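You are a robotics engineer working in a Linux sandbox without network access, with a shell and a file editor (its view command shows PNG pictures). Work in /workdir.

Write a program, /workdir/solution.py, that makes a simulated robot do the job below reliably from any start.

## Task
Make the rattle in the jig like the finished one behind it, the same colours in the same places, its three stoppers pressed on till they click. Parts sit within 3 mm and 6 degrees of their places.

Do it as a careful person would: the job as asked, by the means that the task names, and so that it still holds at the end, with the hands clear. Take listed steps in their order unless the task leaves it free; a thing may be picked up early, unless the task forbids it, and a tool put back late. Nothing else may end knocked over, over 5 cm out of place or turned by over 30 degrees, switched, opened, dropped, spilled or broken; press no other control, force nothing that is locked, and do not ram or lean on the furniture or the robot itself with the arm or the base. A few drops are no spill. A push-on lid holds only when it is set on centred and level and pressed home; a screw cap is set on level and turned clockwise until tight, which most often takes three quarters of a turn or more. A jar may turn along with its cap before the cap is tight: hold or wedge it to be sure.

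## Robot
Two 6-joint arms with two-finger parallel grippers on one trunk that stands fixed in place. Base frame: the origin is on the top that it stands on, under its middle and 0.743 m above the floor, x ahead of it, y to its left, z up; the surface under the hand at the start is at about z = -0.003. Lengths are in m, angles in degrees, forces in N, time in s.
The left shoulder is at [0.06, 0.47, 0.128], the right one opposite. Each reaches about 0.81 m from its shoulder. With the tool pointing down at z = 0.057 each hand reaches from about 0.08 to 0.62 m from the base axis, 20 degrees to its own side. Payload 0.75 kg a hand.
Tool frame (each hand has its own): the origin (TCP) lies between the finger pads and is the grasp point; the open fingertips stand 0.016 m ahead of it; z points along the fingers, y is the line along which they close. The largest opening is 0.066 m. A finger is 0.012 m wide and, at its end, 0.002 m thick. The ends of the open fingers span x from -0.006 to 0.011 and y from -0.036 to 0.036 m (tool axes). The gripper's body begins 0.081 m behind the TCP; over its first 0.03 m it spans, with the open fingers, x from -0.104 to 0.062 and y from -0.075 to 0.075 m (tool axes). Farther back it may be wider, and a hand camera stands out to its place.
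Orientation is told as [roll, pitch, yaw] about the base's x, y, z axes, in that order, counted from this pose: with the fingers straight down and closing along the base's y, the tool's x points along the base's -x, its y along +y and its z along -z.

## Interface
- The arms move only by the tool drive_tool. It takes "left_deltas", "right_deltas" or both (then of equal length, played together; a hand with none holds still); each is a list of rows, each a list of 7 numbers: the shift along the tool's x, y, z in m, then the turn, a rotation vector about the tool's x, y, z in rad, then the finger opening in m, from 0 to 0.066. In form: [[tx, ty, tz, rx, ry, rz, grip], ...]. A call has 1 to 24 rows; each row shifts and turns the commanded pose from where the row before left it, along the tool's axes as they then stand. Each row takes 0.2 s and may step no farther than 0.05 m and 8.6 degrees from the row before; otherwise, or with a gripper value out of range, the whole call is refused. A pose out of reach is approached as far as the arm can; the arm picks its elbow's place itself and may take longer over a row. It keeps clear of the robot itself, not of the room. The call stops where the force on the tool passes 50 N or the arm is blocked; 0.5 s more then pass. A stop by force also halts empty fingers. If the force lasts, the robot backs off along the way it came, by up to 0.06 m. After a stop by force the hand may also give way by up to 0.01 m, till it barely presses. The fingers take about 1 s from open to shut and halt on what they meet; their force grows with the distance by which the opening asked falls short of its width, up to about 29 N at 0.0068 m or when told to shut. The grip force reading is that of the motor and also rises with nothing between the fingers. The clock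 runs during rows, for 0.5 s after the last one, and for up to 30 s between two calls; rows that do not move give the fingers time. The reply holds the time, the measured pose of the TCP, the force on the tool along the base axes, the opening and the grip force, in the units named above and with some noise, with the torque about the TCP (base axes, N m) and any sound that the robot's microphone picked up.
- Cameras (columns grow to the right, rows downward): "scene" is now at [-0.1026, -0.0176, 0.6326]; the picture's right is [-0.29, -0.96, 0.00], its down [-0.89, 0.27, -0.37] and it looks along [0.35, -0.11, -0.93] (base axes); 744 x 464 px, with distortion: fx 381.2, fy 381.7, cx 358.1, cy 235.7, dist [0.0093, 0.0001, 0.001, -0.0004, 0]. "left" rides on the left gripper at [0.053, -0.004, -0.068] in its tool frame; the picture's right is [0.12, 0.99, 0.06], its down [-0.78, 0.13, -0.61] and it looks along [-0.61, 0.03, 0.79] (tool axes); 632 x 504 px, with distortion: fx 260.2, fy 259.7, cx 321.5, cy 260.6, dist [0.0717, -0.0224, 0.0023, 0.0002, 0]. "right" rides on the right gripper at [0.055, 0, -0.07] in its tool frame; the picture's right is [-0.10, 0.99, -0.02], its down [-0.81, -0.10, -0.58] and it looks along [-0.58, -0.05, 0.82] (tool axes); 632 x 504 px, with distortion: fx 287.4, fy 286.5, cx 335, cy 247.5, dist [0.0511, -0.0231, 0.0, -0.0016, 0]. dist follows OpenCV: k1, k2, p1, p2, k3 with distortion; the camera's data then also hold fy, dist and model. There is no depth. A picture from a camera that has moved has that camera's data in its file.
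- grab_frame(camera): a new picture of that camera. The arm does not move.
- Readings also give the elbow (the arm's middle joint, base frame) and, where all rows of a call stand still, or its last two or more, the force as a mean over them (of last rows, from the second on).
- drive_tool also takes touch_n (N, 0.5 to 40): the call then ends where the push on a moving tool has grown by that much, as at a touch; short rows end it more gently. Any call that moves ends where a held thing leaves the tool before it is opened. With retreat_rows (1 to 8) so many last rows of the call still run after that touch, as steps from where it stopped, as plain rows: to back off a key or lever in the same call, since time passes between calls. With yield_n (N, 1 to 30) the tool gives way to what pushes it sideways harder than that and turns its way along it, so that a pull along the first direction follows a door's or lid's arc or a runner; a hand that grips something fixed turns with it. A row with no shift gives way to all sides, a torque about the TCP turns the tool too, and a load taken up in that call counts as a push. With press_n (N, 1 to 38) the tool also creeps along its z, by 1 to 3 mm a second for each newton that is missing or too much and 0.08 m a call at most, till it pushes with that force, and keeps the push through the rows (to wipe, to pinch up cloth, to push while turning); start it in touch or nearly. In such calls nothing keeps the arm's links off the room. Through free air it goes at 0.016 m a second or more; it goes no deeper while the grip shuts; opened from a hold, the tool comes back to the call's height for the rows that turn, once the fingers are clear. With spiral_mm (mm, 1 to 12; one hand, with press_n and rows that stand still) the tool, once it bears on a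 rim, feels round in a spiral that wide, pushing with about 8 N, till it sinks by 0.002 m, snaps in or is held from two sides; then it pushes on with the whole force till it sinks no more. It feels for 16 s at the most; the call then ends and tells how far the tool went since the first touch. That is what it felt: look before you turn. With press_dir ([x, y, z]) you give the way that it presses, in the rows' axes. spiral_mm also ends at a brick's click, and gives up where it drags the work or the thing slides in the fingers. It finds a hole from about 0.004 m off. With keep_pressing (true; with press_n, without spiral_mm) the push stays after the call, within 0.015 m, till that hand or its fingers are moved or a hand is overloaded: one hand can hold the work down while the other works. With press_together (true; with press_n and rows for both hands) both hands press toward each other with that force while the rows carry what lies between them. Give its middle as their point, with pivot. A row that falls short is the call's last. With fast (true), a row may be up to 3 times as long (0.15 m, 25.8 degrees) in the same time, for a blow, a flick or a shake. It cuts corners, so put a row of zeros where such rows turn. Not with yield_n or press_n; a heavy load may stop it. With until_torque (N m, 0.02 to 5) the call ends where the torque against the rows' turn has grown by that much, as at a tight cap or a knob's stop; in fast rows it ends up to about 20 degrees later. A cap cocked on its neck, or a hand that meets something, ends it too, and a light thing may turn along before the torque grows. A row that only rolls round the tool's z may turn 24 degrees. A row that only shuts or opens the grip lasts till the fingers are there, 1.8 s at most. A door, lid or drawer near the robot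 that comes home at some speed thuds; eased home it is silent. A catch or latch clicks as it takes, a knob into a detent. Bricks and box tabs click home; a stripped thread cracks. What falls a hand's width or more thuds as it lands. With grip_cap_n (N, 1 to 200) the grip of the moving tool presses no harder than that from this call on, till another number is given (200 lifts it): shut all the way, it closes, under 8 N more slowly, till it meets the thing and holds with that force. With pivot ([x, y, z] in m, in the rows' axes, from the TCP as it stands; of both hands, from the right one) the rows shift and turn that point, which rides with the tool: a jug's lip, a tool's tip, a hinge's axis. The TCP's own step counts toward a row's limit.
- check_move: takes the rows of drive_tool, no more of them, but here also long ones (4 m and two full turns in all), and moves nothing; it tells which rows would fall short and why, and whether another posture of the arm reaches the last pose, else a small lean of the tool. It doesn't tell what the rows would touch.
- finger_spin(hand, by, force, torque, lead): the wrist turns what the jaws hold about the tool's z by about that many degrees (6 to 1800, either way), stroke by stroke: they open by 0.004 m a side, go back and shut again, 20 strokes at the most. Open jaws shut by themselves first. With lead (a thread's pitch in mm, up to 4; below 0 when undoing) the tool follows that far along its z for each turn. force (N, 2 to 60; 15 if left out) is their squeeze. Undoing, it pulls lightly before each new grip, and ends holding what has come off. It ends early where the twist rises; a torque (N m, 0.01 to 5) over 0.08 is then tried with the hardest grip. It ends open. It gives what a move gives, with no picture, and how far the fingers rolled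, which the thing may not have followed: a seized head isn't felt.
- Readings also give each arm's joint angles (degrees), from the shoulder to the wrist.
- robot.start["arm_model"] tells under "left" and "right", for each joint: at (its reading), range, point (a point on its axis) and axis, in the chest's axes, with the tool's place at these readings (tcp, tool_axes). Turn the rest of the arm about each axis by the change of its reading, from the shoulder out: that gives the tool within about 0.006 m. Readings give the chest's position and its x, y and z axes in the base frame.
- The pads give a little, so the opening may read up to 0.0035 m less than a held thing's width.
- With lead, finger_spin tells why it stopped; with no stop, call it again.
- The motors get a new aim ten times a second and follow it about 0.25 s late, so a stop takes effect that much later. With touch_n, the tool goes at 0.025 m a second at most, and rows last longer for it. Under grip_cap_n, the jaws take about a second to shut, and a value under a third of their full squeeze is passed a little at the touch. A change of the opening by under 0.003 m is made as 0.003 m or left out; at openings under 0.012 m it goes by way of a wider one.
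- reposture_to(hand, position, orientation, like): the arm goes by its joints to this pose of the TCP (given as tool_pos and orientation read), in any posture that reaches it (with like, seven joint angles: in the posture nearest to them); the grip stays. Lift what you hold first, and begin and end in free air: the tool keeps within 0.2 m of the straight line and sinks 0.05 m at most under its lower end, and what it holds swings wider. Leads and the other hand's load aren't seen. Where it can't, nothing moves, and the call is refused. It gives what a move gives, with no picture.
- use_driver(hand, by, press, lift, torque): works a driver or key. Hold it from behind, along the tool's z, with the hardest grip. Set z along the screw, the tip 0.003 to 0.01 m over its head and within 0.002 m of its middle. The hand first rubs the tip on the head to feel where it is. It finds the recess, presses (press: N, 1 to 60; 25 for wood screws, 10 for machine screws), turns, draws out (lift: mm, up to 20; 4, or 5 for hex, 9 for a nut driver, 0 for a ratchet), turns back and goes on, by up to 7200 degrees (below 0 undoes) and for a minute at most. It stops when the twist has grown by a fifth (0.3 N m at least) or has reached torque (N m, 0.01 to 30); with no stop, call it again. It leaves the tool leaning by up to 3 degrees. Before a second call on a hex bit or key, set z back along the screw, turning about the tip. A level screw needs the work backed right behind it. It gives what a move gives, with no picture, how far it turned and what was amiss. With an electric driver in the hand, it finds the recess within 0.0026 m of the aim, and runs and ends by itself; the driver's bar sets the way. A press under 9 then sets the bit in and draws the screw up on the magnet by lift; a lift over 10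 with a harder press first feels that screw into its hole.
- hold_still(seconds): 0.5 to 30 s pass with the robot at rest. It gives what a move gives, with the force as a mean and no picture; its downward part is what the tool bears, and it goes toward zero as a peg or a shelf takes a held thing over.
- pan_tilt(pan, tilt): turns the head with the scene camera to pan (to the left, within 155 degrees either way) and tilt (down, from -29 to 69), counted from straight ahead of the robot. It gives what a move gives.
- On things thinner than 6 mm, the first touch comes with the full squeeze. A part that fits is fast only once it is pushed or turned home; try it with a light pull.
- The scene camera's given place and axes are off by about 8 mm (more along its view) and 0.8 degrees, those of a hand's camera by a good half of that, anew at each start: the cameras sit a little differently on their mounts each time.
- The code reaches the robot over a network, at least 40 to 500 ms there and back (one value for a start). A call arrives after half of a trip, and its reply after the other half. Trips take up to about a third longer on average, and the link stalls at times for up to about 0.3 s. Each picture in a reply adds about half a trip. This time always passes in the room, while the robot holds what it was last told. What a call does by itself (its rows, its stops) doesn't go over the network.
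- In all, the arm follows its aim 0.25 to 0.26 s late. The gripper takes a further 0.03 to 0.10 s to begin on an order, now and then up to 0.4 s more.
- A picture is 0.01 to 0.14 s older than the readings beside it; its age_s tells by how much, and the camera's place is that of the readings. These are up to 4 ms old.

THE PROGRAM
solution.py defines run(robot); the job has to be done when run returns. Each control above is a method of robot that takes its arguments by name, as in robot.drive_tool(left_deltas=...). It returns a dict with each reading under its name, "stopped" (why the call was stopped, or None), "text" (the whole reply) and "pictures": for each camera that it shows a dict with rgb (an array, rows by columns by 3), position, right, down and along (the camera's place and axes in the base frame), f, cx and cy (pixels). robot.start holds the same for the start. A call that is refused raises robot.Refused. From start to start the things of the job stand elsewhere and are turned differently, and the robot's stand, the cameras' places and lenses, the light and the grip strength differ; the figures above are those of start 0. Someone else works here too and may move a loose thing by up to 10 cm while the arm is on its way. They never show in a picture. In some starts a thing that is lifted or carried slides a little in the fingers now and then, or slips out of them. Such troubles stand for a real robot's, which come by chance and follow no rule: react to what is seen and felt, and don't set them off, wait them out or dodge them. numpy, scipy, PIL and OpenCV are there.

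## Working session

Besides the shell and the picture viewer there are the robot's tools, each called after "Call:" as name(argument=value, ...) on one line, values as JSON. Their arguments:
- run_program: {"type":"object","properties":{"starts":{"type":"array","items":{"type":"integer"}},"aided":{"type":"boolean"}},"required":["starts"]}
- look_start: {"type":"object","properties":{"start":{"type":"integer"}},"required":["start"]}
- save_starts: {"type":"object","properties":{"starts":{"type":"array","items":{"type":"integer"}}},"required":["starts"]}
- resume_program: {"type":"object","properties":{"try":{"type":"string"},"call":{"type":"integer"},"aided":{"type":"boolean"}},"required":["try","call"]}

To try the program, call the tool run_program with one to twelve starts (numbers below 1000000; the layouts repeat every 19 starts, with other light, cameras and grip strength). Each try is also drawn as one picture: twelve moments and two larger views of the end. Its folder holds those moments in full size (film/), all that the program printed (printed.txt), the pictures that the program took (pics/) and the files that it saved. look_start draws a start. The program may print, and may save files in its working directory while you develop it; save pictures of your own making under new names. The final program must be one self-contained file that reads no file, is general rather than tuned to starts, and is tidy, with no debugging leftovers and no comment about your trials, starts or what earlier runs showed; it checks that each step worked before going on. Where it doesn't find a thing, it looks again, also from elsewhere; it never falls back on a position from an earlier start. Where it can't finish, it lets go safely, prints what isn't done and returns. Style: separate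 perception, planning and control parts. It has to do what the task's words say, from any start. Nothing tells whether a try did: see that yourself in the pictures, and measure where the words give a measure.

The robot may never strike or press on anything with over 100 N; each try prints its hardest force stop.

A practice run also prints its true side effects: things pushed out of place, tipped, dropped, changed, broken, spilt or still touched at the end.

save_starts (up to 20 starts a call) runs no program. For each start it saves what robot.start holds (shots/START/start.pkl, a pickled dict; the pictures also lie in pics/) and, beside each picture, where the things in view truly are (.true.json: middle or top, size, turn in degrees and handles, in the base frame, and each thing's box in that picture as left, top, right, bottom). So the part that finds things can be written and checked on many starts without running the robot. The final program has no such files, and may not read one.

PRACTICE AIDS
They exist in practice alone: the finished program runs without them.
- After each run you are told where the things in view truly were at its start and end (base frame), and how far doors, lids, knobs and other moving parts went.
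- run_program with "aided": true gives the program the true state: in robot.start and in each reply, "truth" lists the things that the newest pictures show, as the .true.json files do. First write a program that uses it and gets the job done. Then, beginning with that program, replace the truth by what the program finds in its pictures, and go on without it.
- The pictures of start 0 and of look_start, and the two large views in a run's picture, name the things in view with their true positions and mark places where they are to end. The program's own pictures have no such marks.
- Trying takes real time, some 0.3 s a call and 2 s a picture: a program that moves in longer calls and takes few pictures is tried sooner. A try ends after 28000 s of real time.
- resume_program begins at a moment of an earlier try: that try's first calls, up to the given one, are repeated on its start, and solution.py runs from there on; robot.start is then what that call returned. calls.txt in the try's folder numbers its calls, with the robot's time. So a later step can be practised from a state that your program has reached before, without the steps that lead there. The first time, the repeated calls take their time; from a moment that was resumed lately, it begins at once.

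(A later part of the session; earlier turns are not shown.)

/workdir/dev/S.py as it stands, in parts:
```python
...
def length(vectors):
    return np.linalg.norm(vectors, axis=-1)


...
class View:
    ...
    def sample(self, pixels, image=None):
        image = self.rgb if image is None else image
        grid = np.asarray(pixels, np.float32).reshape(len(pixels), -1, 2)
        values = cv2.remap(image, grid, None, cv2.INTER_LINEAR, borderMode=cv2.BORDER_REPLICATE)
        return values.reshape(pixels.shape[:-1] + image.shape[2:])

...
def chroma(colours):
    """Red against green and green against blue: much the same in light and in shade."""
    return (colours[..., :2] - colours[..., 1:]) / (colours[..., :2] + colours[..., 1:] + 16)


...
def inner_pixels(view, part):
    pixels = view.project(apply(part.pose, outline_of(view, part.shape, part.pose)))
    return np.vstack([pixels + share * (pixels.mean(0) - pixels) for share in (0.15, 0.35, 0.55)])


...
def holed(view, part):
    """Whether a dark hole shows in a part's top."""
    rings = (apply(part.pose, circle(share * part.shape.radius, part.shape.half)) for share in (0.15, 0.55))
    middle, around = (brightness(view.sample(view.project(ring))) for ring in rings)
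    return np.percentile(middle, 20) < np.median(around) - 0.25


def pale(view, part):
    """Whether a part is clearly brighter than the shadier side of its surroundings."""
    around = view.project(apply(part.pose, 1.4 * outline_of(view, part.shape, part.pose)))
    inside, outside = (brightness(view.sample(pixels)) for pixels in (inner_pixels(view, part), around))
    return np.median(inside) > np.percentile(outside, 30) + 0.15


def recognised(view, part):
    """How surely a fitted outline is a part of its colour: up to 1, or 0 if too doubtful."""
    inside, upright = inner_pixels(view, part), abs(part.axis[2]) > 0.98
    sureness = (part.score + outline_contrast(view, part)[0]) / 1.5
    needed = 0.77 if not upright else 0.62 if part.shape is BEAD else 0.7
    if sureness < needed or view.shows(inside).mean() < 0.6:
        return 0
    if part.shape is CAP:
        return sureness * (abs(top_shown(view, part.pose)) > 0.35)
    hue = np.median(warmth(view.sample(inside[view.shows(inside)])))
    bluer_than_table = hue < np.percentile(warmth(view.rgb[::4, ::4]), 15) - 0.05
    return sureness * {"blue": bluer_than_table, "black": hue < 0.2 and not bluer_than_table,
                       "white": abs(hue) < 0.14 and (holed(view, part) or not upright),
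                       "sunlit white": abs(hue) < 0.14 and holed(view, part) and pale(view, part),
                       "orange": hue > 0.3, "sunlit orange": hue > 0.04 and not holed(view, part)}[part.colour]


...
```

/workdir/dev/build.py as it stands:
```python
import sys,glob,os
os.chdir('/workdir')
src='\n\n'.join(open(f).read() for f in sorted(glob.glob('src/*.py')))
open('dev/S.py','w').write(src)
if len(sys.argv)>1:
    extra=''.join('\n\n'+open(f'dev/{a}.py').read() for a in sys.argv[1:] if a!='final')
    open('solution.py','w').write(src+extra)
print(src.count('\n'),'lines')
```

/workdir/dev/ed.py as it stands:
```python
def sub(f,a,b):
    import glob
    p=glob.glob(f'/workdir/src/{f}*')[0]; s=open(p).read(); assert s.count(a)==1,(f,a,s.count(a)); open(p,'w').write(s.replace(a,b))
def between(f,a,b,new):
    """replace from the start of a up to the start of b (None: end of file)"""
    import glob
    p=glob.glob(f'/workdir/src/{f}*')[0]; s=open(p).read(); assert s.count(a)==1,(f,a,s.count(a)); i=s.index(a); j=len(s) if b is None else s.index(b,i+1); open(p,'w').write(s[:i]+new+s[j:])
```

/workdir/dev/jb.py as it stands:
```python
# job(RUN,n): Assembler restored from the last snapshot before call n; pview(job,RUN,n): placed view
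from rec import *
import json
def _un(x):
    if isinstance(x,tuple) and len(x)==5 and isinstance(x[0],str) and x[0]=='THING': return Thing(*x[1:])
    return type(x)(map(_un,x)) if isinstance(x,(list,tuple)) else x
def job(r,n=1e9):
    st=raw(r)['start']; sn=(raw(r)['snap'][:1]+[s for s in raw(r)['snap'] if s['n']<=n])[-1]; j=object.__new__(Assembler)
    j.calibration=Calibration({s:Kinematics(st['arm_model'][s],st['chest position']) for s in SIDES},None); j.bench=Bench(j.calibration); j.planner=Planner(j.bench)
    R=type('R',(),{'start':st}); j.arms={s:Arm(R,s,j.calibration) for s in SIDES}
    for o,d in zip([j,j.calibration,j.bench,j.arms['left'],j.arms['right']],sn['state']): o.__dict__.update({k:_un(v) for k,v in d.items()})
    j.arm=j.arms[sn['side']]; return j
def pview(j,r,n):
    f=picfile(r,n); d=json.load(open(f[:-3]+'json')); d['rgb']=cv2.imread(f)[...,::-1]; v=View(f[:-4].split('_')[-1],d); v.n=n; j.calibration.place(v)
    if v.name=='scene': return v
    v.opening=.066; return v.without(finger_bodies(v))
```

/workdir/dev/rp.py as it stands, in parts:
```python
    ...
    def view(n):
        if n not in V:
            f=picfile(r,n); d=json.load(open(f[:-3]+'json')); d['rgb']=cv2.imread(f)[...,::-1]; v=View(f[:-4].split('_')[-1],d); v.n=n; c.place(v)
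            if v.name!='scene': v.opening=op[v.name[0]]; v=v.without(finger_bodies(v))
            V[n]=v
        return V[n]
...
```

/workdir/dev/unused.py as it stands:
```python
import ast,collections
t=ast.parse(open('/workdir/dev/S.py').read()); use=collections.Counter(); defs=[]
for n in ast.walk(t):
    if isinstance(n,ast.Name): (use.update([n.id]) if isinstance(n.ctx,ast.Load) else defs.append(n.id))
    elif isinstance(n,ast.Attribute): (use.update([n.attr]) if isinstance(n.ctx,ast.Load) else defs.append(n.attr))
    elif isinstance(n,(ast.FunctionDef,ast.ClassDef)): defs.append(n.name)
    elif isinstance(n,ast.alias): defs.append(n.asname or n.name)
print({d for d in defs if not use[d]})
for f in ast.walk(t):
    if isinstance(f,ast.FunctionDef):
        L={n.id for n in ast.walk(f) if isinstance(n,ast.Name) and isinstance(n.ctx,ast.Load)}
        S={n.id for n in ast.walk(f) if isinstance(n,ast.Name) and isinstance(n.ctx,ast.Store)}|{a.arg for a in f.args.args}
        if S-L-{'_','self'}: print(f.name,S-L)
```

View /workdir/dev/v.png

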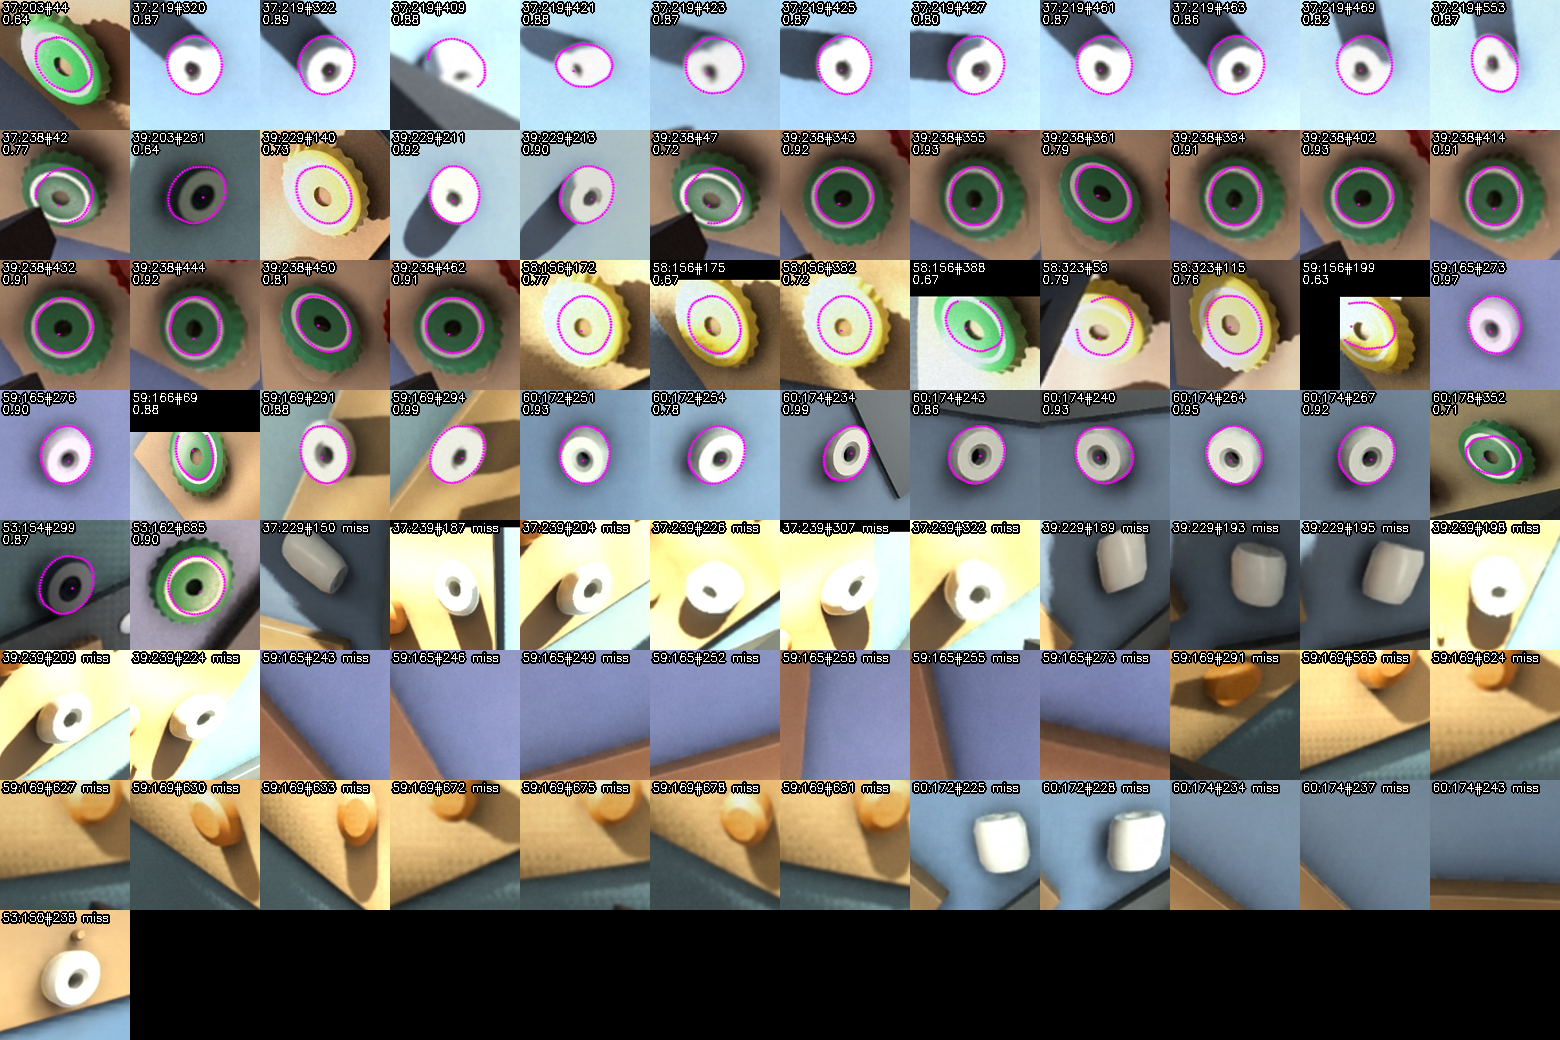

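```bash
cd /workdir/dev; python3 - <<'E'
from ed import *
between('34','def pale(view, part):','def recognised(','''def pale(view, part):
    """Whether a part is light and without colour."""
    colours = view.sample(inner_pixels(view, part))
    return np.median(colours.min(-1)) > 110 and np.percentile(length(chroma(colours)), 60) < 0.05


''')
sub('34','''"sunlit white": abs(hue) < 0.14 and holed(view, part) and pale(view, part),''','''"sunlit white": pale(view, part) and holed(view, part),''')
E
python3 build.py; time python3 t113.py 37,39,58,59,60,53,25:4,25:106
```

```text
1970 lines
Counter({'hit': 97, 'miss': 50, 'false': 35})
real	1m28.201s
user	2m41.822s
sys	0m7.776s
```

View /workdir/dev/v.png

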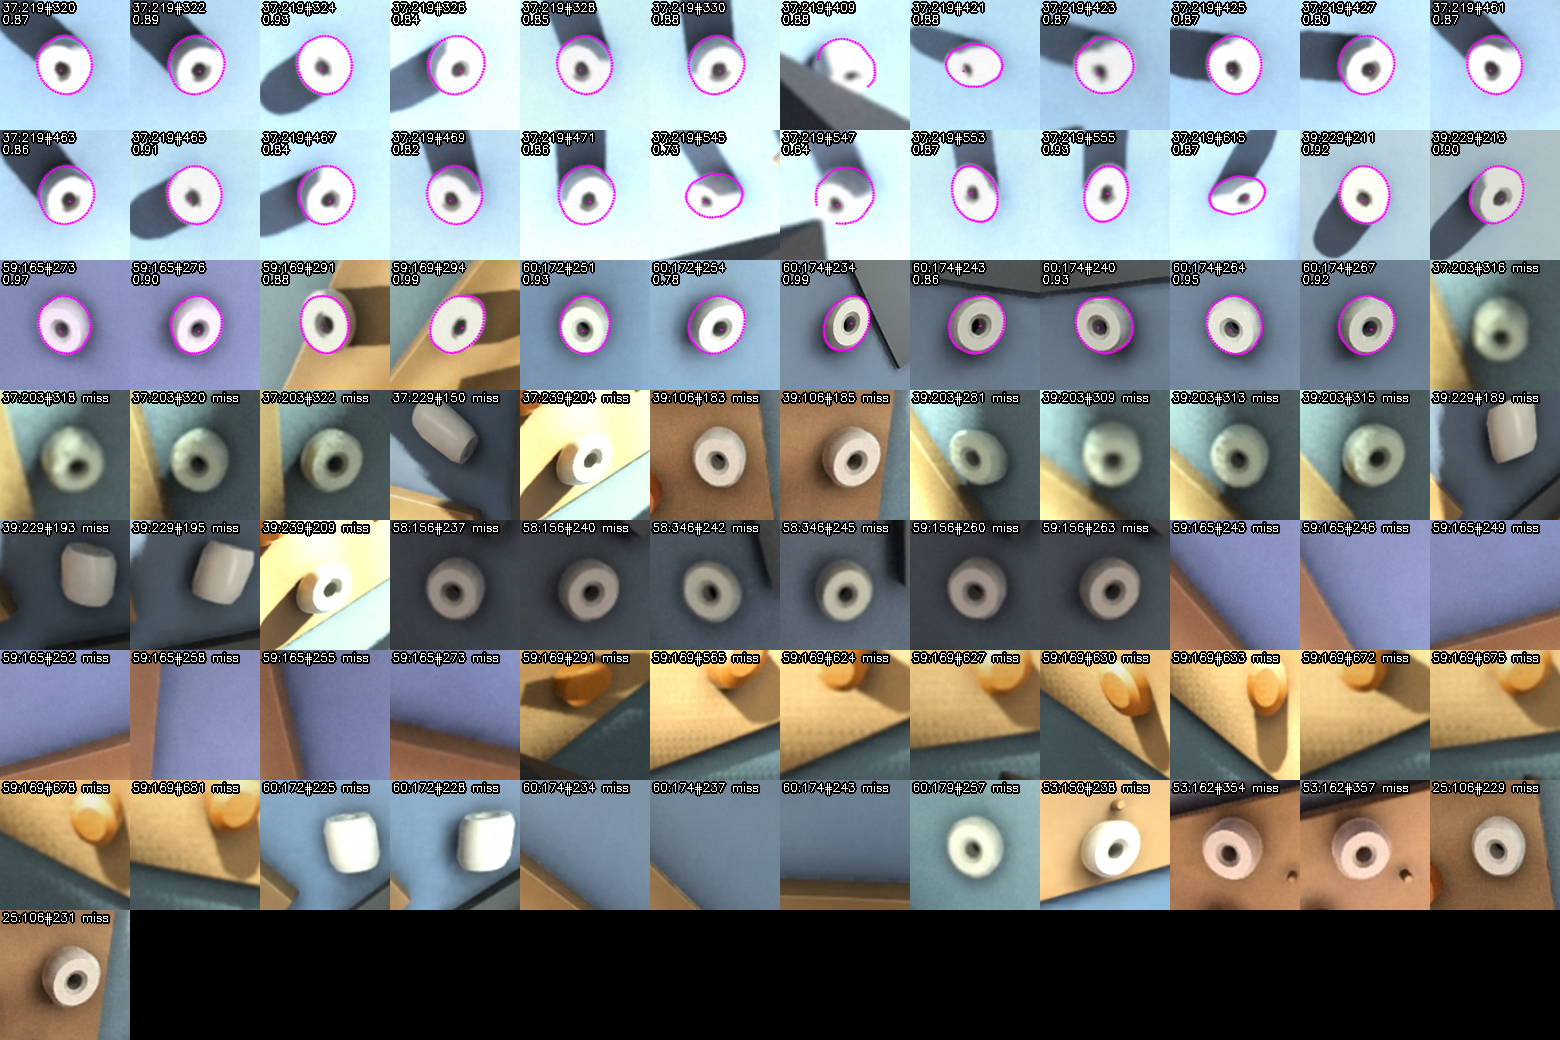

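```bash
cd /workdir && wc -l src/* && diff -r /tmp/src_060 src; python3 dev/unused.py; awk 'length>120' src/*
```

```text
  142 src/10_geometry.py
  114 src/20_things.py
  186 src/30_views.py
  247 src/32_jig.py
  227 src/34_parts.py
  167 src/36_bench.py
  243 src/40_planning.py
  177 src/50_control.py
  451 src/60_job.py
 1954 total
diff -r /tmp/src_060/34_parts.py src/34_parts.py
38,39c38,39
<     if colour == "sunlit orange":
<         return find_rims(view, plane, half)
---
>     if "sunlit" in colour:
>         return (find_holes if shape_of(colour) is BEAD else find_rims)(view, plane, half)
66a67,76
> def find_holes(view, plane, half):
>     """The places on a level plane at which a dark hole shows in a pale top like a white bead's, the best first."""
>     points = apply(plane, plane_grid(*half, MM))
>     pixels = view.project(points + UP * BEAD.half)
>     level = view.sample(pixels, likeness_picture(view, "white"))
>     paleness = level - 2 * length(chroma(view.sample(pixels)))
>     around = np.min([shift_image(paleness, way[:2], order=0, mode="nearest") for way in circle(5, count=12)], 0)
>     return best_places((around - level) * view.shows(pixels), points, 10)
> 
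> 
178a189,194
> def pale(view, part):
>     """Whether a part is light and without colour."""
>     colours = view.sample(inner_pixels(view, part))
>     return np.median(colours.min(-1)) > 110 and np.percentile(length(chroma(colours)), 60) < 0.05
> 
> 
191a208
>                        "sunlit white": pale(view, part) and holed(view, part),
diff -r /tmp/src_060/36_bench.py src/36_bench.py
119c119
<         for look, (first, second) in itertools.product([*COLOURS, "sunlit orange"], (views, views[::-1])):
---
>         for look, (first, second) in itertools.product([*COLOURS, "sunlit orange", "sunlit white"], (views, views[::-1])):
{'run', '__init__', '_'}
        for look, (first, second) in itertools.product([*COLOURS, "sunlit orange", "sunlit white"], (views, views[::-1])):
```

```bash
cd /workdir && cat src/20_things.py src/34_parts.py src/36_bench.py
```

```text
# ======================================================================================
# The shapes of things
# ======================================================================================

# The jig's frame: x from the handle to the far pin, y toward the finished rattle, z from the
# table. The jig, the boards and the parts share one scale factor, which is measured.
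PIN_X = np.array([-21.0, 44.0, 109.0]) * MM
PIN_RADIUS = 2.0 * MM
PIN_TOP = 63.2 * MM
PADDLE_TOP = 22.0 * MM
PLATE = np.array([[-158, -44.6, 0], [158, 44.6, 10.1]]) * MM
RAILS = np.array([[[-35.4, -35.7, 10.1], [123.5, -22.7, 18.9]], [[-35.4, 22.7, 10.1], [123.5, 35.7, 18.9]],
                  [[135, -21.8, 10.1], [147.4, 21.8, 18.9]], [[-148.2, -21.8, 10.1], [-135, 21.8, 18.9]]]) * MM
STICK = np.array([[[-44.5, -22.7, 10.1], [135, 22.7, 22]], [[-135, -13, 10.1], [-44.5, 13, 22]]]) * MM
PINS = np.array([[[x - PIN_RADIUS, -PIN_RADIUS, PADDLE_TOP], [x + PIN_RADIUS, PIN_RADIUS, PIN_TOP]]
                 for x in PIN_X])
REST = np.array([-66 * MM, 0, PADDLE_TOP])  # a bottle top that lies here overhangs the handle on both sides
SCREWS = np.array([[x, y, 11.0] for x in (-145.6, 145.6) for y in (-35.0, 35.0)]) * MM
SCREW_RADIUS = 3.7 * MM
BOARD = np.array([[-90, -60, 0], [90, 60, 12]]) * MM
BOARD_PEGS = np.array([[x, y, 12] for x in (-60, 0, 60) for y in (-30, 30)]) * MM
PEG, PEDESTAL = np.array([[2, 6], [10, 13]]) * MM  # the radius and the height of those for beads and for bottle tops


class Shape:
    """A convex body around its origin; ring is the radius of a white ring on its top."""

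    def __init__(self, name, points, ring=None):
        self.name, self.points, self.ring = name, points, ring
        self.radius, self.half = points[:, 0].max(), points[:, 2].max()


def lathed(*rings):
    return np.vstack([circle(radius * MM, height * MM) for radius, height in rings])


CAP = Shape("bottle top", lathed((15.4, -3.25), (13.3, 3.25)), ring=9.85 * MM)
BEAD = Shape("bead", lathed((7.1, -8), (8.6, -4), (8.6, 4), (7.1, 8)))
STOPPER = Shape("stopper", lathed((7.9, -8), (8, 4.6), (5, 8)))
SHAPES = {"red": CAP, "yellow": CAP, "green": CAP, "white": BEAD, "black": BEAD, "blue": BEAD,
          "orange": STOPPER, "wood": Shape("board", corners(BOARD))}
STOPPER_RIMS = np.array([[5, 8], [8, 4.6]]) * MM  # the radius and the height of its top's two edges
COLOURS = list(SHAPES)[:7]
PIN = lathed((2.0, 22.0), (2.0, 60.7), (0.8, 63.2))
LAYERS = (CAP, BEAD, CAP, STOPPER)
SEATS = np.array([25.25, 36.5, 42.1, 62.8]) * MM  # the heights of the layers' middles

# The finished rattle leans back on its stand; the stand's frame lies on the table under it.
STAND = np.array([[[-172, -46, 0], [172, 66, 92]], [[-162, -28, 0], [162, 72, 156]]]) * MM
BEYOND_STAND = np.array([[-2000, 200, 0], [2000, 2000, 2000]]) * MM  # the hands keep out of it
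ON_STAND = frame(turn(x=-20 * DEG), [0, 0, 109 * MM]) @ frame(origin=[0, 0, -40.5 * MM])


def shape_of(look):
    """The shape that goes with a colour, or with a way in which it may look, such as "shaded white"."""
    return SHAPES[look.split()[-1]]


@dataclass(eq=False)
class Thing:
    """A part or a board. Its pose holds the scale, and its z runs from foot to top."""

    colour: str
    pose: np.ndarray
    score: float = 0.0
    spread: np.ndarray = field(default_factory=lambda: np.zeros((3, 3)))  # the covariance of its place

    @property
    def shape(self):
        return shape_of(self.colour)

    @property
    def centre(self):
        return self.pose[:3, 3]

    @property
    def axis(self):
        return unit(self.pose[:3, 2])

    @property
    def radius(self):
        return self.shape.radius * length(self.pose[:3, 0])

    @property
    def half(self):
        return self.shape.half * length(self.pose[:3, 0])

    @property
    def points(self):
        return apply(self.pose, self.shape.points)

    def seen_in(self, pose):
        """The same thing in another frame, in which the present one has this pose."""
        return Thing(self.colour, pose @ self.pose, self.score, pose[:3, :3] @ self.spread @ pose[:3, :3].T)


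# A finger in the tool's frame, with y counted outward from its gripping face.
MAX_OPENING = 0.066
TIP_Z = 16.0 * MM
TIP_FRONT = np.array([7.8 * MM, 0.0, TIP_Z])
TIP_BACK = np.array([-2.3 * MM, 0.0, TIP_Z])
TIP_OUTER = TIP_FRONT + [0.0, 1.4 * MM, 0.0]
BACK_EDGE = np.array([-0.159, 0.0, -1.0])
OUTER_EDGE = np.array([0.266, 0.260, -1.0])
BLADE = np.array([TIP_FRONT, TIP_BACK, TIP_OUTER, TIP_BACK + 0.085 * BACK_EDGE,
                  TIP_OUTER + 0.075 * OUTER_EDGE])
KNUCKLE = corners(np.array([[-10, 4, -62], [22, 36, -26]]) * MM)

# The robot's fixed parts, in the base frame: the feet of its arms and head, the arms' plates and the head's post.
FEET = np.array([[[-190, 395, 0], [135, 545, 110]], [[-190, -545, 0], [135, -395, 110]],
                 [[-52, -52, 0], [52, 52, 50]]]) * MM
FITTINGS = np.array([[[-205, 360, 0], [100, 580, 12]], [[-205, -580, 0], [100, -360, 12]],
                     [[-110, -32, 0], [34, 32, 400]]]) * MM
TURRET = np.array([[112, 12], [98, 110], [75, 300]]) * MM  # the radii and heights of the steps around a shoulder
# ======================================================================================
# Perception: the parts
# ======================================================================================

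GREY_AS_ORANGE, WOOD_AS_ORANGE = 0.5, 0.85  # how much like orange these look


def likeness(colour, colours):
    """How much like a thing of this colour pixels look: about 1 more on it than beside it."""
    red, green = np.moveaxis(chroma(colours), -1, 0)
    blue = np.maximum(-2 * (red + green) - 0.4, 0)
    if "sunlit" in colour:  # half bleached and half in the shade, it is known by its edges alone
        return np.zeros_like(blue)
    if colour == "white":
        return 0.7 * np.log(colours.min(-1) + 12) - 0.8 * np.maximum(red + green, 0)
    if colour in ("black", "shaded white"):
        return -0.7 * np.log(colours.max(-1) + 12) - 0.7 * blue
    bleached = np.clip((colours[..., :2].min(-1) - 195) / 80, 0, 0.4)
    level = {"red": 3 * (red - 0.7 * abs(green) - 0.04), "green": 4 * np.minimum(-red, green),
             "yellow": 2.5 * (green - 2 * abs(red)) + 0.2 + bleached, "blue": blue, "wood": 4 * warmth(colours),
             "orange": 3.5 * np.minimum(red, 2 * green - red + 0.15) + GREY_AS_ORANGE}[colour]
    return np.maximum(level, 0)


def likeness_picture(view, colour):
    if colour not in view.cache:
        view.cache[colour] = likeness(colour, cv2.GaussianBlur(view.rgb, (0, 0), 1.0))
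    return view.cache[colour]


def best_places(scores, points, apart):
    peaks = (scores > 0.08) & (scores == cv2.dilate(scores, np.ones((2 * apart + 1,) * 2)))
    return sorted(zip(scores[peaks], points[peaks]), key=lambda spot: -spot[0])


def find_spots(view, colour, plane, half):
    """The places on a level plane that stand out like a part of this colour, the best first."""
    if "sunlit" in colour:
        return (find_holes if shape_of(colour) is BEAD else find_rims)(view, plane, half)
    step = 2 * MM
    points = apply(plane, plane_grid(*half, step))
    pixels = view.project(points)
    level = view.sample(pixels, likeness_picture(view, colour))
    radius = shape_of(colour).radius / step
    if colour == "orange":
        level = np.maximum(level, WOOD_AS_ORANGE)
    elif colour == "white":  # the dark hole is filled in
        level = cv2.morphologyEx(level, cv2.MORPH_CLOSE, cv2.getStructuringElement(cv2.MORPH_ELLIPSE, (5, 5)))
    smooth = cv2.GaussianBlur(level, (0, 0), 0.8)
    rings = (circle(size, count=12)[:, :2] for size in (0.5 * radius, radius + 3.5))
    within, around = (np.sort([shift_image(smooth, way, order=0, mode="nearest") for way in ring], 0) for ring in rings)
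    return best_places((within[:9].mean(0) - around[7:11].mean(0)) * view.shows(pixels), points, round(1.3 * radius))


def find_rims(view, plane, half):
    """The places on a level plane at which two round edges show like those of a stopper, the best first."""
    points = apply(plane, plane_grid(*half, MM))
    scores = view.shows(view.project(points)).astype(np.float32)
    for radius, height in STOPPER_RIMS:
        image = tones(view.sample(view.project(points + UP * height)))
        inner, outer = (np.array([cv2.getRectSubPix(image, image.shape[1::-1], tuple(way[:2] + np.divide(half, MM)))
                                  for way in circle(radius / MM + side, count=16)]) for side in (-0.8, 1.0))
        scores *= np.sqrt(np.minimum(length(inner - outer), 0.4).mean(0))
    return best_places(scores, points, 10)


def find_holes(view, plane, half):
    """The places on a level plane at which a dark hole shows in a pale top like a white bead's, the best first."""
    points = apply(plane, plane_grid(*half, MM))
    pixels = view.project(points + UP * BEAD.half)
    level = view.sample(pixels, likeness_picture(view, "white"))
    paleness = level - 2 * length(chroma(view.sample(pixels)))
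    around = np.min([shift_image(paleness, way[:2], order=0, mode="nearest") for way in circle(5, count=12)], 0)
    return best_places((around - level) * view.shows(pixels), points, 10)


def loop_in_picture(view, pose, loop):
    """The pixels of a closed loop given in a thing's frame, and its outward normals."""
    pixels = view.project(apply(pose, loop))
    normals = unit((np.roll(pixels, 1, 0) - np.roll(pixels, -1, 0))[:, ::-1] * [-1, 1])
    return pixels, normals * np.sign(((pixels - pixels.mean(0)) * normals).sum())


def top_shown(view, pose):
    """How squarely a thing's top faces the camera: from 1 to -1."""
    return unit(apply(invert(pose), view.pose[:3, 3]))[2]


def outline_of(view, shape, pose):
    return silhouette(shape.points, apply(invert(pose), view.pose[:3, 3]), 64 if shape.radius < 0.02 else 150)


def outline_contrast(view, thing, offsets=np.zeros((1, 1, 2))):
    """How much more like a thing it looks just inside its outline than outside, for each shift of it."""
    pixels, normals = loop_in_picture(view, thing.pose, outline_of(view, thing.shape, thing.pose))
    if "sunlit" in thing.colour:
        step = length(np.subtract(*(tones(view.sample(pixels + offsets + way * normals)) for way in (-1.5, 1.5))))
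    else:
        level = likeness_picture(view, thing.colour)
        step = np.subtract(*(view.sample(pixels + offsets + way * normals, level) for way in (-3, 3)))
    shown = view.shows(pixels + offsets)
    return (np.clip(step, -0.5, 0.5) * shown).sum(1) / np.maximum(shown.sum(1), 0.6 * len(pixels))


def fit_thing(view, thing, turns, shifts, search):
    """Fit a thing to a view: the thing in its new pose, scored by the share of its outline that is met.

    turns and shifts tell by how much it may have moved, about and along the base's axes; search is
    how far away it is looked for. Blur and glare swell an outline, so that is fitted as well.
    """
    shape = thing.shape

    def posed(values):
        return frame(turn(*values[:3]) @ thing.pose[:3, :3], thing.centre + values[3:6])

    def edges(pixels, normals, reach):
        return find_edges(view, pixels, normals, reach, lambda colours: likeness(thing.colour, colours), 0.4)

    def measure(values, reach):
        loops = [(outline_of(view, shape, posed(values)), edges, 0.5 if shape.ring else 1.0, 1)]
        if shape.ring and top_shown(view, posed(values)) > 0.35:
            loops.append((circle(shape.ring, shape.half, 32), functools.partial(find_ridges, view), 2.0, 0))
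        if thing.colour == "sunlit orange" and top_shown(view, posed(values)) > 0.5:
            loops.append((circle(*STOPPER_RIMS[0], 32), edges, 1.0, 0))
        tried, matches = 0, []
        for points, finder, weight, swelling in loops:
            pixels, normals = loop_in_picture(view, posed(values), points)
            found, strength = finder(pixels + swelling * values[6] * normals, normals, reach)
            sought = view.shows(pixels) & np.isfinite(strength)
            used = sought & (strength > 0.07)
            tried += sought.sum()
            if used.sum() < 0.2 * sought.sum() - 2:  # without its ring, a bottle top is not top side up
                return 0, None
            matches.append((points[used], found[used], weight * normals[used], np.full(used.sum(), weight * swelling)))
        points, found, normals, swelling = (np.concatenate(column) for column in zip(*matches))
        return tried, lambda v: ((view.project(apply(posed(v), points)) - found) * normals).sum(1) + swelling * v[6]

    if apply(invert(view.pose), thing.centre)[2] < 0.03:
        return Thing(thing.colour, thing.pose)
    span = search * view.focal[0] / length(thing.centre - view.pose[:3, 3])
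    offsets = plane_grid(span, span, 2)[..., :2].reshape(-1, 1, 2)
    scores = outline_contrast(view, thing, offsets) * (1 - 0.15 * length(offsets[:, 0]) / (span + 2))
    outline = outline_of(view, shape, thing.pose)
    expected = view.project(apply(thing.pose, outline))
    target, weights = expected + offsets[scores.argmax()], view.shows(expected)[:, None] / 3
    start = np.r_[np.zeros(6), 0.8 * (thing.colour == "white")]
    covariance = np.diag(np.r_[turns * np.ones(3), shifts * np.ones(3), 0.7] ** 2)
    covariance[3:6, 3:6] += thing.spread
    rough, _ = solve(lambda v: ((view.project(apply(posed(v), outline)) - target) * weights).ravel(),
                     start, start, covariance, 100.0)
    fit = fit_outline(measure, rough, start, covariance, (4, 3, 2) if "sunlit" in thing.colour else (7, 5, 3, 3))
    return Thing(thing.colour, posed(fit.values), fit.matched / max(fit.tried, 30), fit.covariance[3:6, 3:6])


def refit(view, part, turns, shifts, search, needed=0.5):
    """A known part fitted anew, where it is expected or a little way off, or None."""
    best = Thing(part.colour, part.pose)
    for look, span in itertools.product([part.colour] + ["shaded white"] * (part.colour == "white"), (search, 0)):
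        found = fit_thing(view, replace(part, colour=look), turns, shifts, span)
        if found.score > best.score and outline_contrast(view, found)[0] > 0.04:
            best = found
        if best.score > 0.85:
            break
    else:
        found = fit_thing(view, replace(part, colour=f"sunlit {part.colour}"), turns, shifts, 0)
        found.score -= 0.05 if part.shape is STOPPER and best.score < 0.65 else 0.15  # any edge counts for it
        best = max(best, found, key=lambda thing: thing.score)
    return replace(best, colour=part.colour) if best.score > needed else None


def inner_pixels(view, part):
    pixels = view.project(apply(part.pose, outline_of(view, part.shape, part.pose)))
    return np.vstack([pixels + share * (pixels.mean(0) - pixels) for share in (0.15, 0.35, 0.55)])


def mere_ring(view, bead):
    """Whether what was fitted as a bead is only the ring on a bottle top, with that top's colour inside it."""
    colours = view.sample(inner_pixels(view, bead))
    return np.median(length(chroma(colours)) - likeness("blue", colours)) > 0.18


def holed(view, part):
    """Whether a dark hole shows in a part's top."""
    rings = (apply(part.pose, circle(share * part.shape.radius, part.shape.half)) for share in (0.15, 0.55))
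    middle, around = (brightness(view.sample(view.project(ring))) for ring in rings)
    return np.percentile(middle, 20) < np.median(around) - 0.25


def pale(view, part):
    """Whether a part is light and without colour."""
    colours = view.sample(inner_pixels(view, part))
    return np.median(colours.min(-1)) > 110 and np.percentile(length(chroma(colours)), 60) < 0.05


def recognised(view, part):
    """How surely a fitted outline is a part of its colour: up to 1, or 0 if too doubtful."""
    inside, upright = inner_pixels(view, part), abs(part.axis[2]) > 0.98
    sureness = (part.score + outline_contrast(view, part)[0]) / 1.5
    needed = 0.77 if not upright else 0.62 if part.shape is BEAD else 0.7
    if sureness < needed or view.shows(inside).mean() < 0.6:
        return 0
    if part.shape is CAP:
        return sureness * (abs(top_shown(view, part.pose)) > 0.35)
    hue = np.median(warmth(view.sample(inside[view.shows(inside)])))
    bluer_than_table = hue < np.percentile(warmth(view.rgb[::4, ::4]), 15) - 0.05
    return sureness * {"blue": bluer_than_table, "black": hue < 0.2 and not bluer_than_table,
                       "white": abs(hue) < 0.14 and (holed(view, part) or not upright),
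                       "sunlit white": pale(view, part) and holed(view, part),
                       "orange": hue > 0.3, "sunlit orange": hue > 0.04 and not holed(view, part)}[part.colour]


def locate_part(view, colour, point, scale, fallen):
    """The part that stands or lies near a point, or None. Only one that may have fallen is tried upside down."""
    def fitted(rotation, turns):
        search = 2 * MM if "sunlit" in colour else 7 * MM
        return fit_thing(view, Thing(colour, frame(rotation * scale, point)), np.radians(turns), 10 * MM, search)

    best = fitted(np.eye(3), 1.5)
    if best.score < 0.9 and "sunlit" not in colour:
        tilt, turns = (18, 6) if SHAPES[colour] is CAP else (90, [1.5, 1.5, 25])
        others = [(fitted(turn(z=angle * DEG) @ turn(y=tilt * DEG), turns), 0.08) for angle in range(0, 360, 40)]
        if fallen and SHAPES[colour] is not BEAD:
            others.append((fitted(turn(y=np.pi), 1.5), 0.16 if SHAPES[colour].ring else 0.08))
        other, handicap = max(others, key=lambda entry: entry[0].score - entry[1])
        best = other if other.score > max(best.score + handicap, 0.7) else best
    best.score = recognised(view, best) * (abs(best.centre - point)[2] < 25 * MM)
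    return best if best.score else None
# ======================================================================================
# Perception: the map of the table
# ======================================================================================

SEEN_ONCE, SEEN_TWICE, JUST_HANDLED = 1, 2, 4  # added to the score of a part on the map


def name_colours(samples):
    """The colours of the parts on each pin, by samples of them; the kit has two tops and one bead of each colour."""
    def hue(place):
        tints = chroma(samples[place])
        return wrap(heading(length(tints) @ tints) - 70 * DEG)

    def paleness(pin):
        return np.percentile(samples[pin, 1], 40, 0).min() / np.median(samples[pin, 3], 0).max()

    tops = sorted(itertools.product(range(3), (0, 2)), key=hue)
    *dark, white = sorted(range(3), key=paleness)
    black, blue = sorted(dark, key=lambda pin: -np.median(warmth(samples[pin, 1])))
    names = dict(zip(tops + [(white, 1), (black, 1), (blue, 1)],
                     ("red", "red", "yellow", "yellow", "green", "green", "white", "black", "blue")))
    return tuple(tuple(names.get((pin, layer), "orange") for layer in range(4)) for pin in range(3))


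class Bench:
    """What is known of the things on the table."""

    def __init__(self, calibration):
        self.calibration = calibration
        self.stand_from_jig = None
        self.boards = []
        self.parts = []  # the loose ones, and spots that may be some
        self.missing = None  # the colour of a part that is not where it should be

    @property
    def ground(self):
        """The jig's frame without its scale."""
        jig = self.calibration.jig()
        return frame(jig[:3, :3] / self.calibration.scale, jig[:3, 3])

    @property
    def stand(self):
        return self.ground @ self.stand_from_jig

    @property
    def rest(self):
        """The frame of the place on the handle where a bottle top changes hands."""
        return self.calibration.jig() @ self.calibration.stick() @ frame(origin=REST)

    def find_stand(self, view, needed=0.15):
        """Look behind the jig for the row of three stoppers on the finished rattle."""
        known = self.stand_from_jig is not None
        around = self.stand_from_jig if known else frame(origin=[0, 0.25, 0])
        shifts = plane_grid(*(0.03, 0.04) if known else (0.1, 0.07), 2 * MM)
        blur = 1.0 if view.name == "scene" else 5.0
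        level = cv2.GaussianBlur(np.maximum(likeness_picture(view, "orange"), GREY_AS_ORANGE), (0, 0), blur)

        def orange(pin, aside):
            pixels = view.project(apply(self.ground, apply(around @ ON_STAND @ seat(pin, 3), [aside, 0, 0]) + shifts))
            return np.where(view.shows(pixels), view.sample(pixels, level), np.nan)

        scores = np.cbrt(np.prod([np.fmax(orange(pin, 0) - np.maximum(orange(pin, 0.025), orange(pin, -0.025)), 0)
                                  for pin in range(3)], 0))
        if scores.max() < needed:
            return False
        self.stand_from_jig = shifted(around, shifts.reshape(-1, 3)[scores.argmax()])
        return True

    def read_pattern(self, view):
        """The finished rattle's colours, pin by pin from the bottom up, or None."""
        samples = {}
        for pin in range(3):
            guess = Thing("orange", self.stand @ ON_STAND @ seat(pin, 3))
            stopper = fit_thing(view, guess, 0.5 * DEG, 4 * MM, 10 * MM)
            front = heading(apply(invert(stopper.pose), view.pose[:3, 3])) + np.linspace(-1.1, 1.1, 21)
            for layer, height in enumerate(SEATS - SEATS[3] - [0, 3 * MM, 0, 0]):
                points = [turn(z=angle) @ [0.95 * LAYERS[layer].radius, 0, height] for angle in front]
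                pixels = view.project(apply(stopper.pose, points))
                if stopper.score < 0.5 or view.shows(pixels).mean() < 0.6:
                    return None
                samples[pin, layer] = view.sample(pixels[view.shows(pixels)])
        return name_colours(samples)

    def open_table(self, view):
        """A copy of a view that hides the mounted parts, and the stand and the robot's feet above a part's height."""
        stand, feet = (np.maximum(boxes, [-np.inf, -np.inf, 30 * MM])
                       for boxes in (STAND, FEET + np.array([[1, 1, 0], [-1, -1, 0]]) * 9 * MM))
        bodies = [apply(self.stand, corners(box)) for box in stand] + [corners(box) for box in feet]
        return view.without(bodies + stack_bodies(self.calibration.jig(), self.calibration.filled), 1)

    def find_boards(self, view):
        jig = self.calibration.jig()
        view, self.boards = self.open_table(view).without([apply(jig, corners(PLATE))], 0), []
        for _ in range(2):
            score, pose = match_from_above(view, BOARD[None], [1], jig, 0.55, np.arange(0, 180, 4) * DEG)
            if score > 0.65:
                board = fit_thing(view, Thing("wood", pose), [1e-4, 1e-4, 3 * DEG], [0.01, 0.01, 1e-4], 4 * MM)
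                self.boards.append(board)
                view.hide(board.points, 0)
        return len(self.boards) == 2

    def spot_parts(self, view):
        """Take the likeliest spots of each colour in a head camera's view for the loose parts."""
        view = self.open_table(view)
        plane = frame(origin=[0.2, 0, self.calibration.table + 14 * MM])
        self.parts = [Thing(colour, frame(np.eye(3) * self.calibration.scale, point), min(score, 1.0))
                      for colour in COLOURS for score, point in find_spots(view, colour, plane, (0.45, 0.68))[:4]]

    def examine(self, views, point):
        """Bring the map up to date around a point by two views from near by; gives the parts seen in both."""
        views = [self.open_table(view) for view in views]
        for number, board in enumerate(self.boards):
            if length(board.centre - point) < 0.16:
                found = fit_thing(views[0], board, [1e-4, 1e-4, 3 * DEG], [0.01, 0.01, 2 * MM], 20 * MM)
                found.pose[2, 3] = self.calibration.table
                self.boards[number] = found if found.score > 0.6 else board
        plane = frame(origin=[*point[:2], self.calibration.table + 14 * MM])
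        seen = []
        for look, (first, second) in itertools.product([*COLOURS, "sunlit orange", "sunlit white"], (views, views[::-1])):
            colour = look.split()[-1]
            leads = [(part.score - SEEN_ONCE, part.centre) for part in self.parts
                     if part.colour == colour and length(part.centre - point) < 0.03]
            for score, spot in find_spots(first, look, plane, (0.15, 0.15))[:4] + leads:
                known = [part.score for part in seen
                         if part.colour == colour and length((part.centre - spot)[:2]) < 12 * MM]
                if max(known, default=0) > SEEN_TWICE + 0.88 * (look == colour) or score < 0.12:
                    continue
                part = locate_part(first, look, spot, self.calibration.scale, colour == self.missing)
                if part is not None:
                    again = fit_thing(second, part, np.radians([1.5, 1.5, 10]), 0.7 * MM, 12 * MM)
                    sureness = recognised(second, again)
                    again.score, part.score = SEEN_TWICE + (part.score + sureness) / 2, SEEN_ONCE + part.score
                    seen.append(replace(again if sureness else part, colour=colour))
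        unseen = [part for part in self.parts if length(part.centre - point) > 0.1 or not any(
            view.shows(view.project(part.centre + circle(part.radius + 5 * MM))).all() for view in views)]
        self.parts = []
        for part in sorted(seen, key=lambda part: -part.score) + unseen:
            if all(length((part.centre - kept.centre)[:2]) > kept.radius + 5 * MM for kept in self.parts):
                self.parts.append(part)
        return [part for part in self.parts if part in seen and part.score > SEEN_TWICE]

    def obstacles(self, spare=None):
        """All that stands on the table, but for one part, as rows of x, y, yaw, half sizes, rounding and top.

        A doubtful spot on the jig is taken for a piece of the jig.
        """
        def block(pose, box):
            middle, half = apply(pose, box.mean(0)), length(pose[:3, 0]) * (box[1] - box[0]) / 2
            return [*middle[:2], heading(pose[:, 0]), *half[:2], 0, middle[2] + half[2]]

        def post(point, radius, height):
            return [*point[:2], 0, 0, 0, radius, point[2] + height]

        jig = self.calibration.jig()
        rows = [block(np.eye(4), box) for box in (*FEET, *FITTINGS)] + [block(jig, box) for box in JIG_BOXES]
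        for arm in self.calibration.kinematics.values():
            rows += [post(arm.shoulder * [1, 1, 0], *step) for step in TURRET]
        rows += [block(self.stand, box) for box in (*STAND, BEYOND_STAND) if self.stand_from_jig is not None]
        rows += [post(body.mean(0), np.ptp(body[:, 0]) / 2, np.ptp(body[:, 2]) / 2)
                 for body in stack_bodies(jig, self.calibration.filled)]
        radius, height = PEDESTAL if spare and spare.shape is CAP else PEG
        for board in self.boards:
            rows += [block(board.pose, BOARD)] + [post(peg, radius, height) for peg in apply(board.pose, BOARD_PEGS)
                                                  if not spare or length((peg - spare.centre)[:2]) > 2 * radius]
        rows += [post(part.centre, part.radius, part.half) for part in self.parts if part is not spare
                 and (part.score > SEEN_TWICE or (abs(apply(invert(jig), part.centre)) > PLATE[1])[:2].any())]
        return np.array(rows)
```

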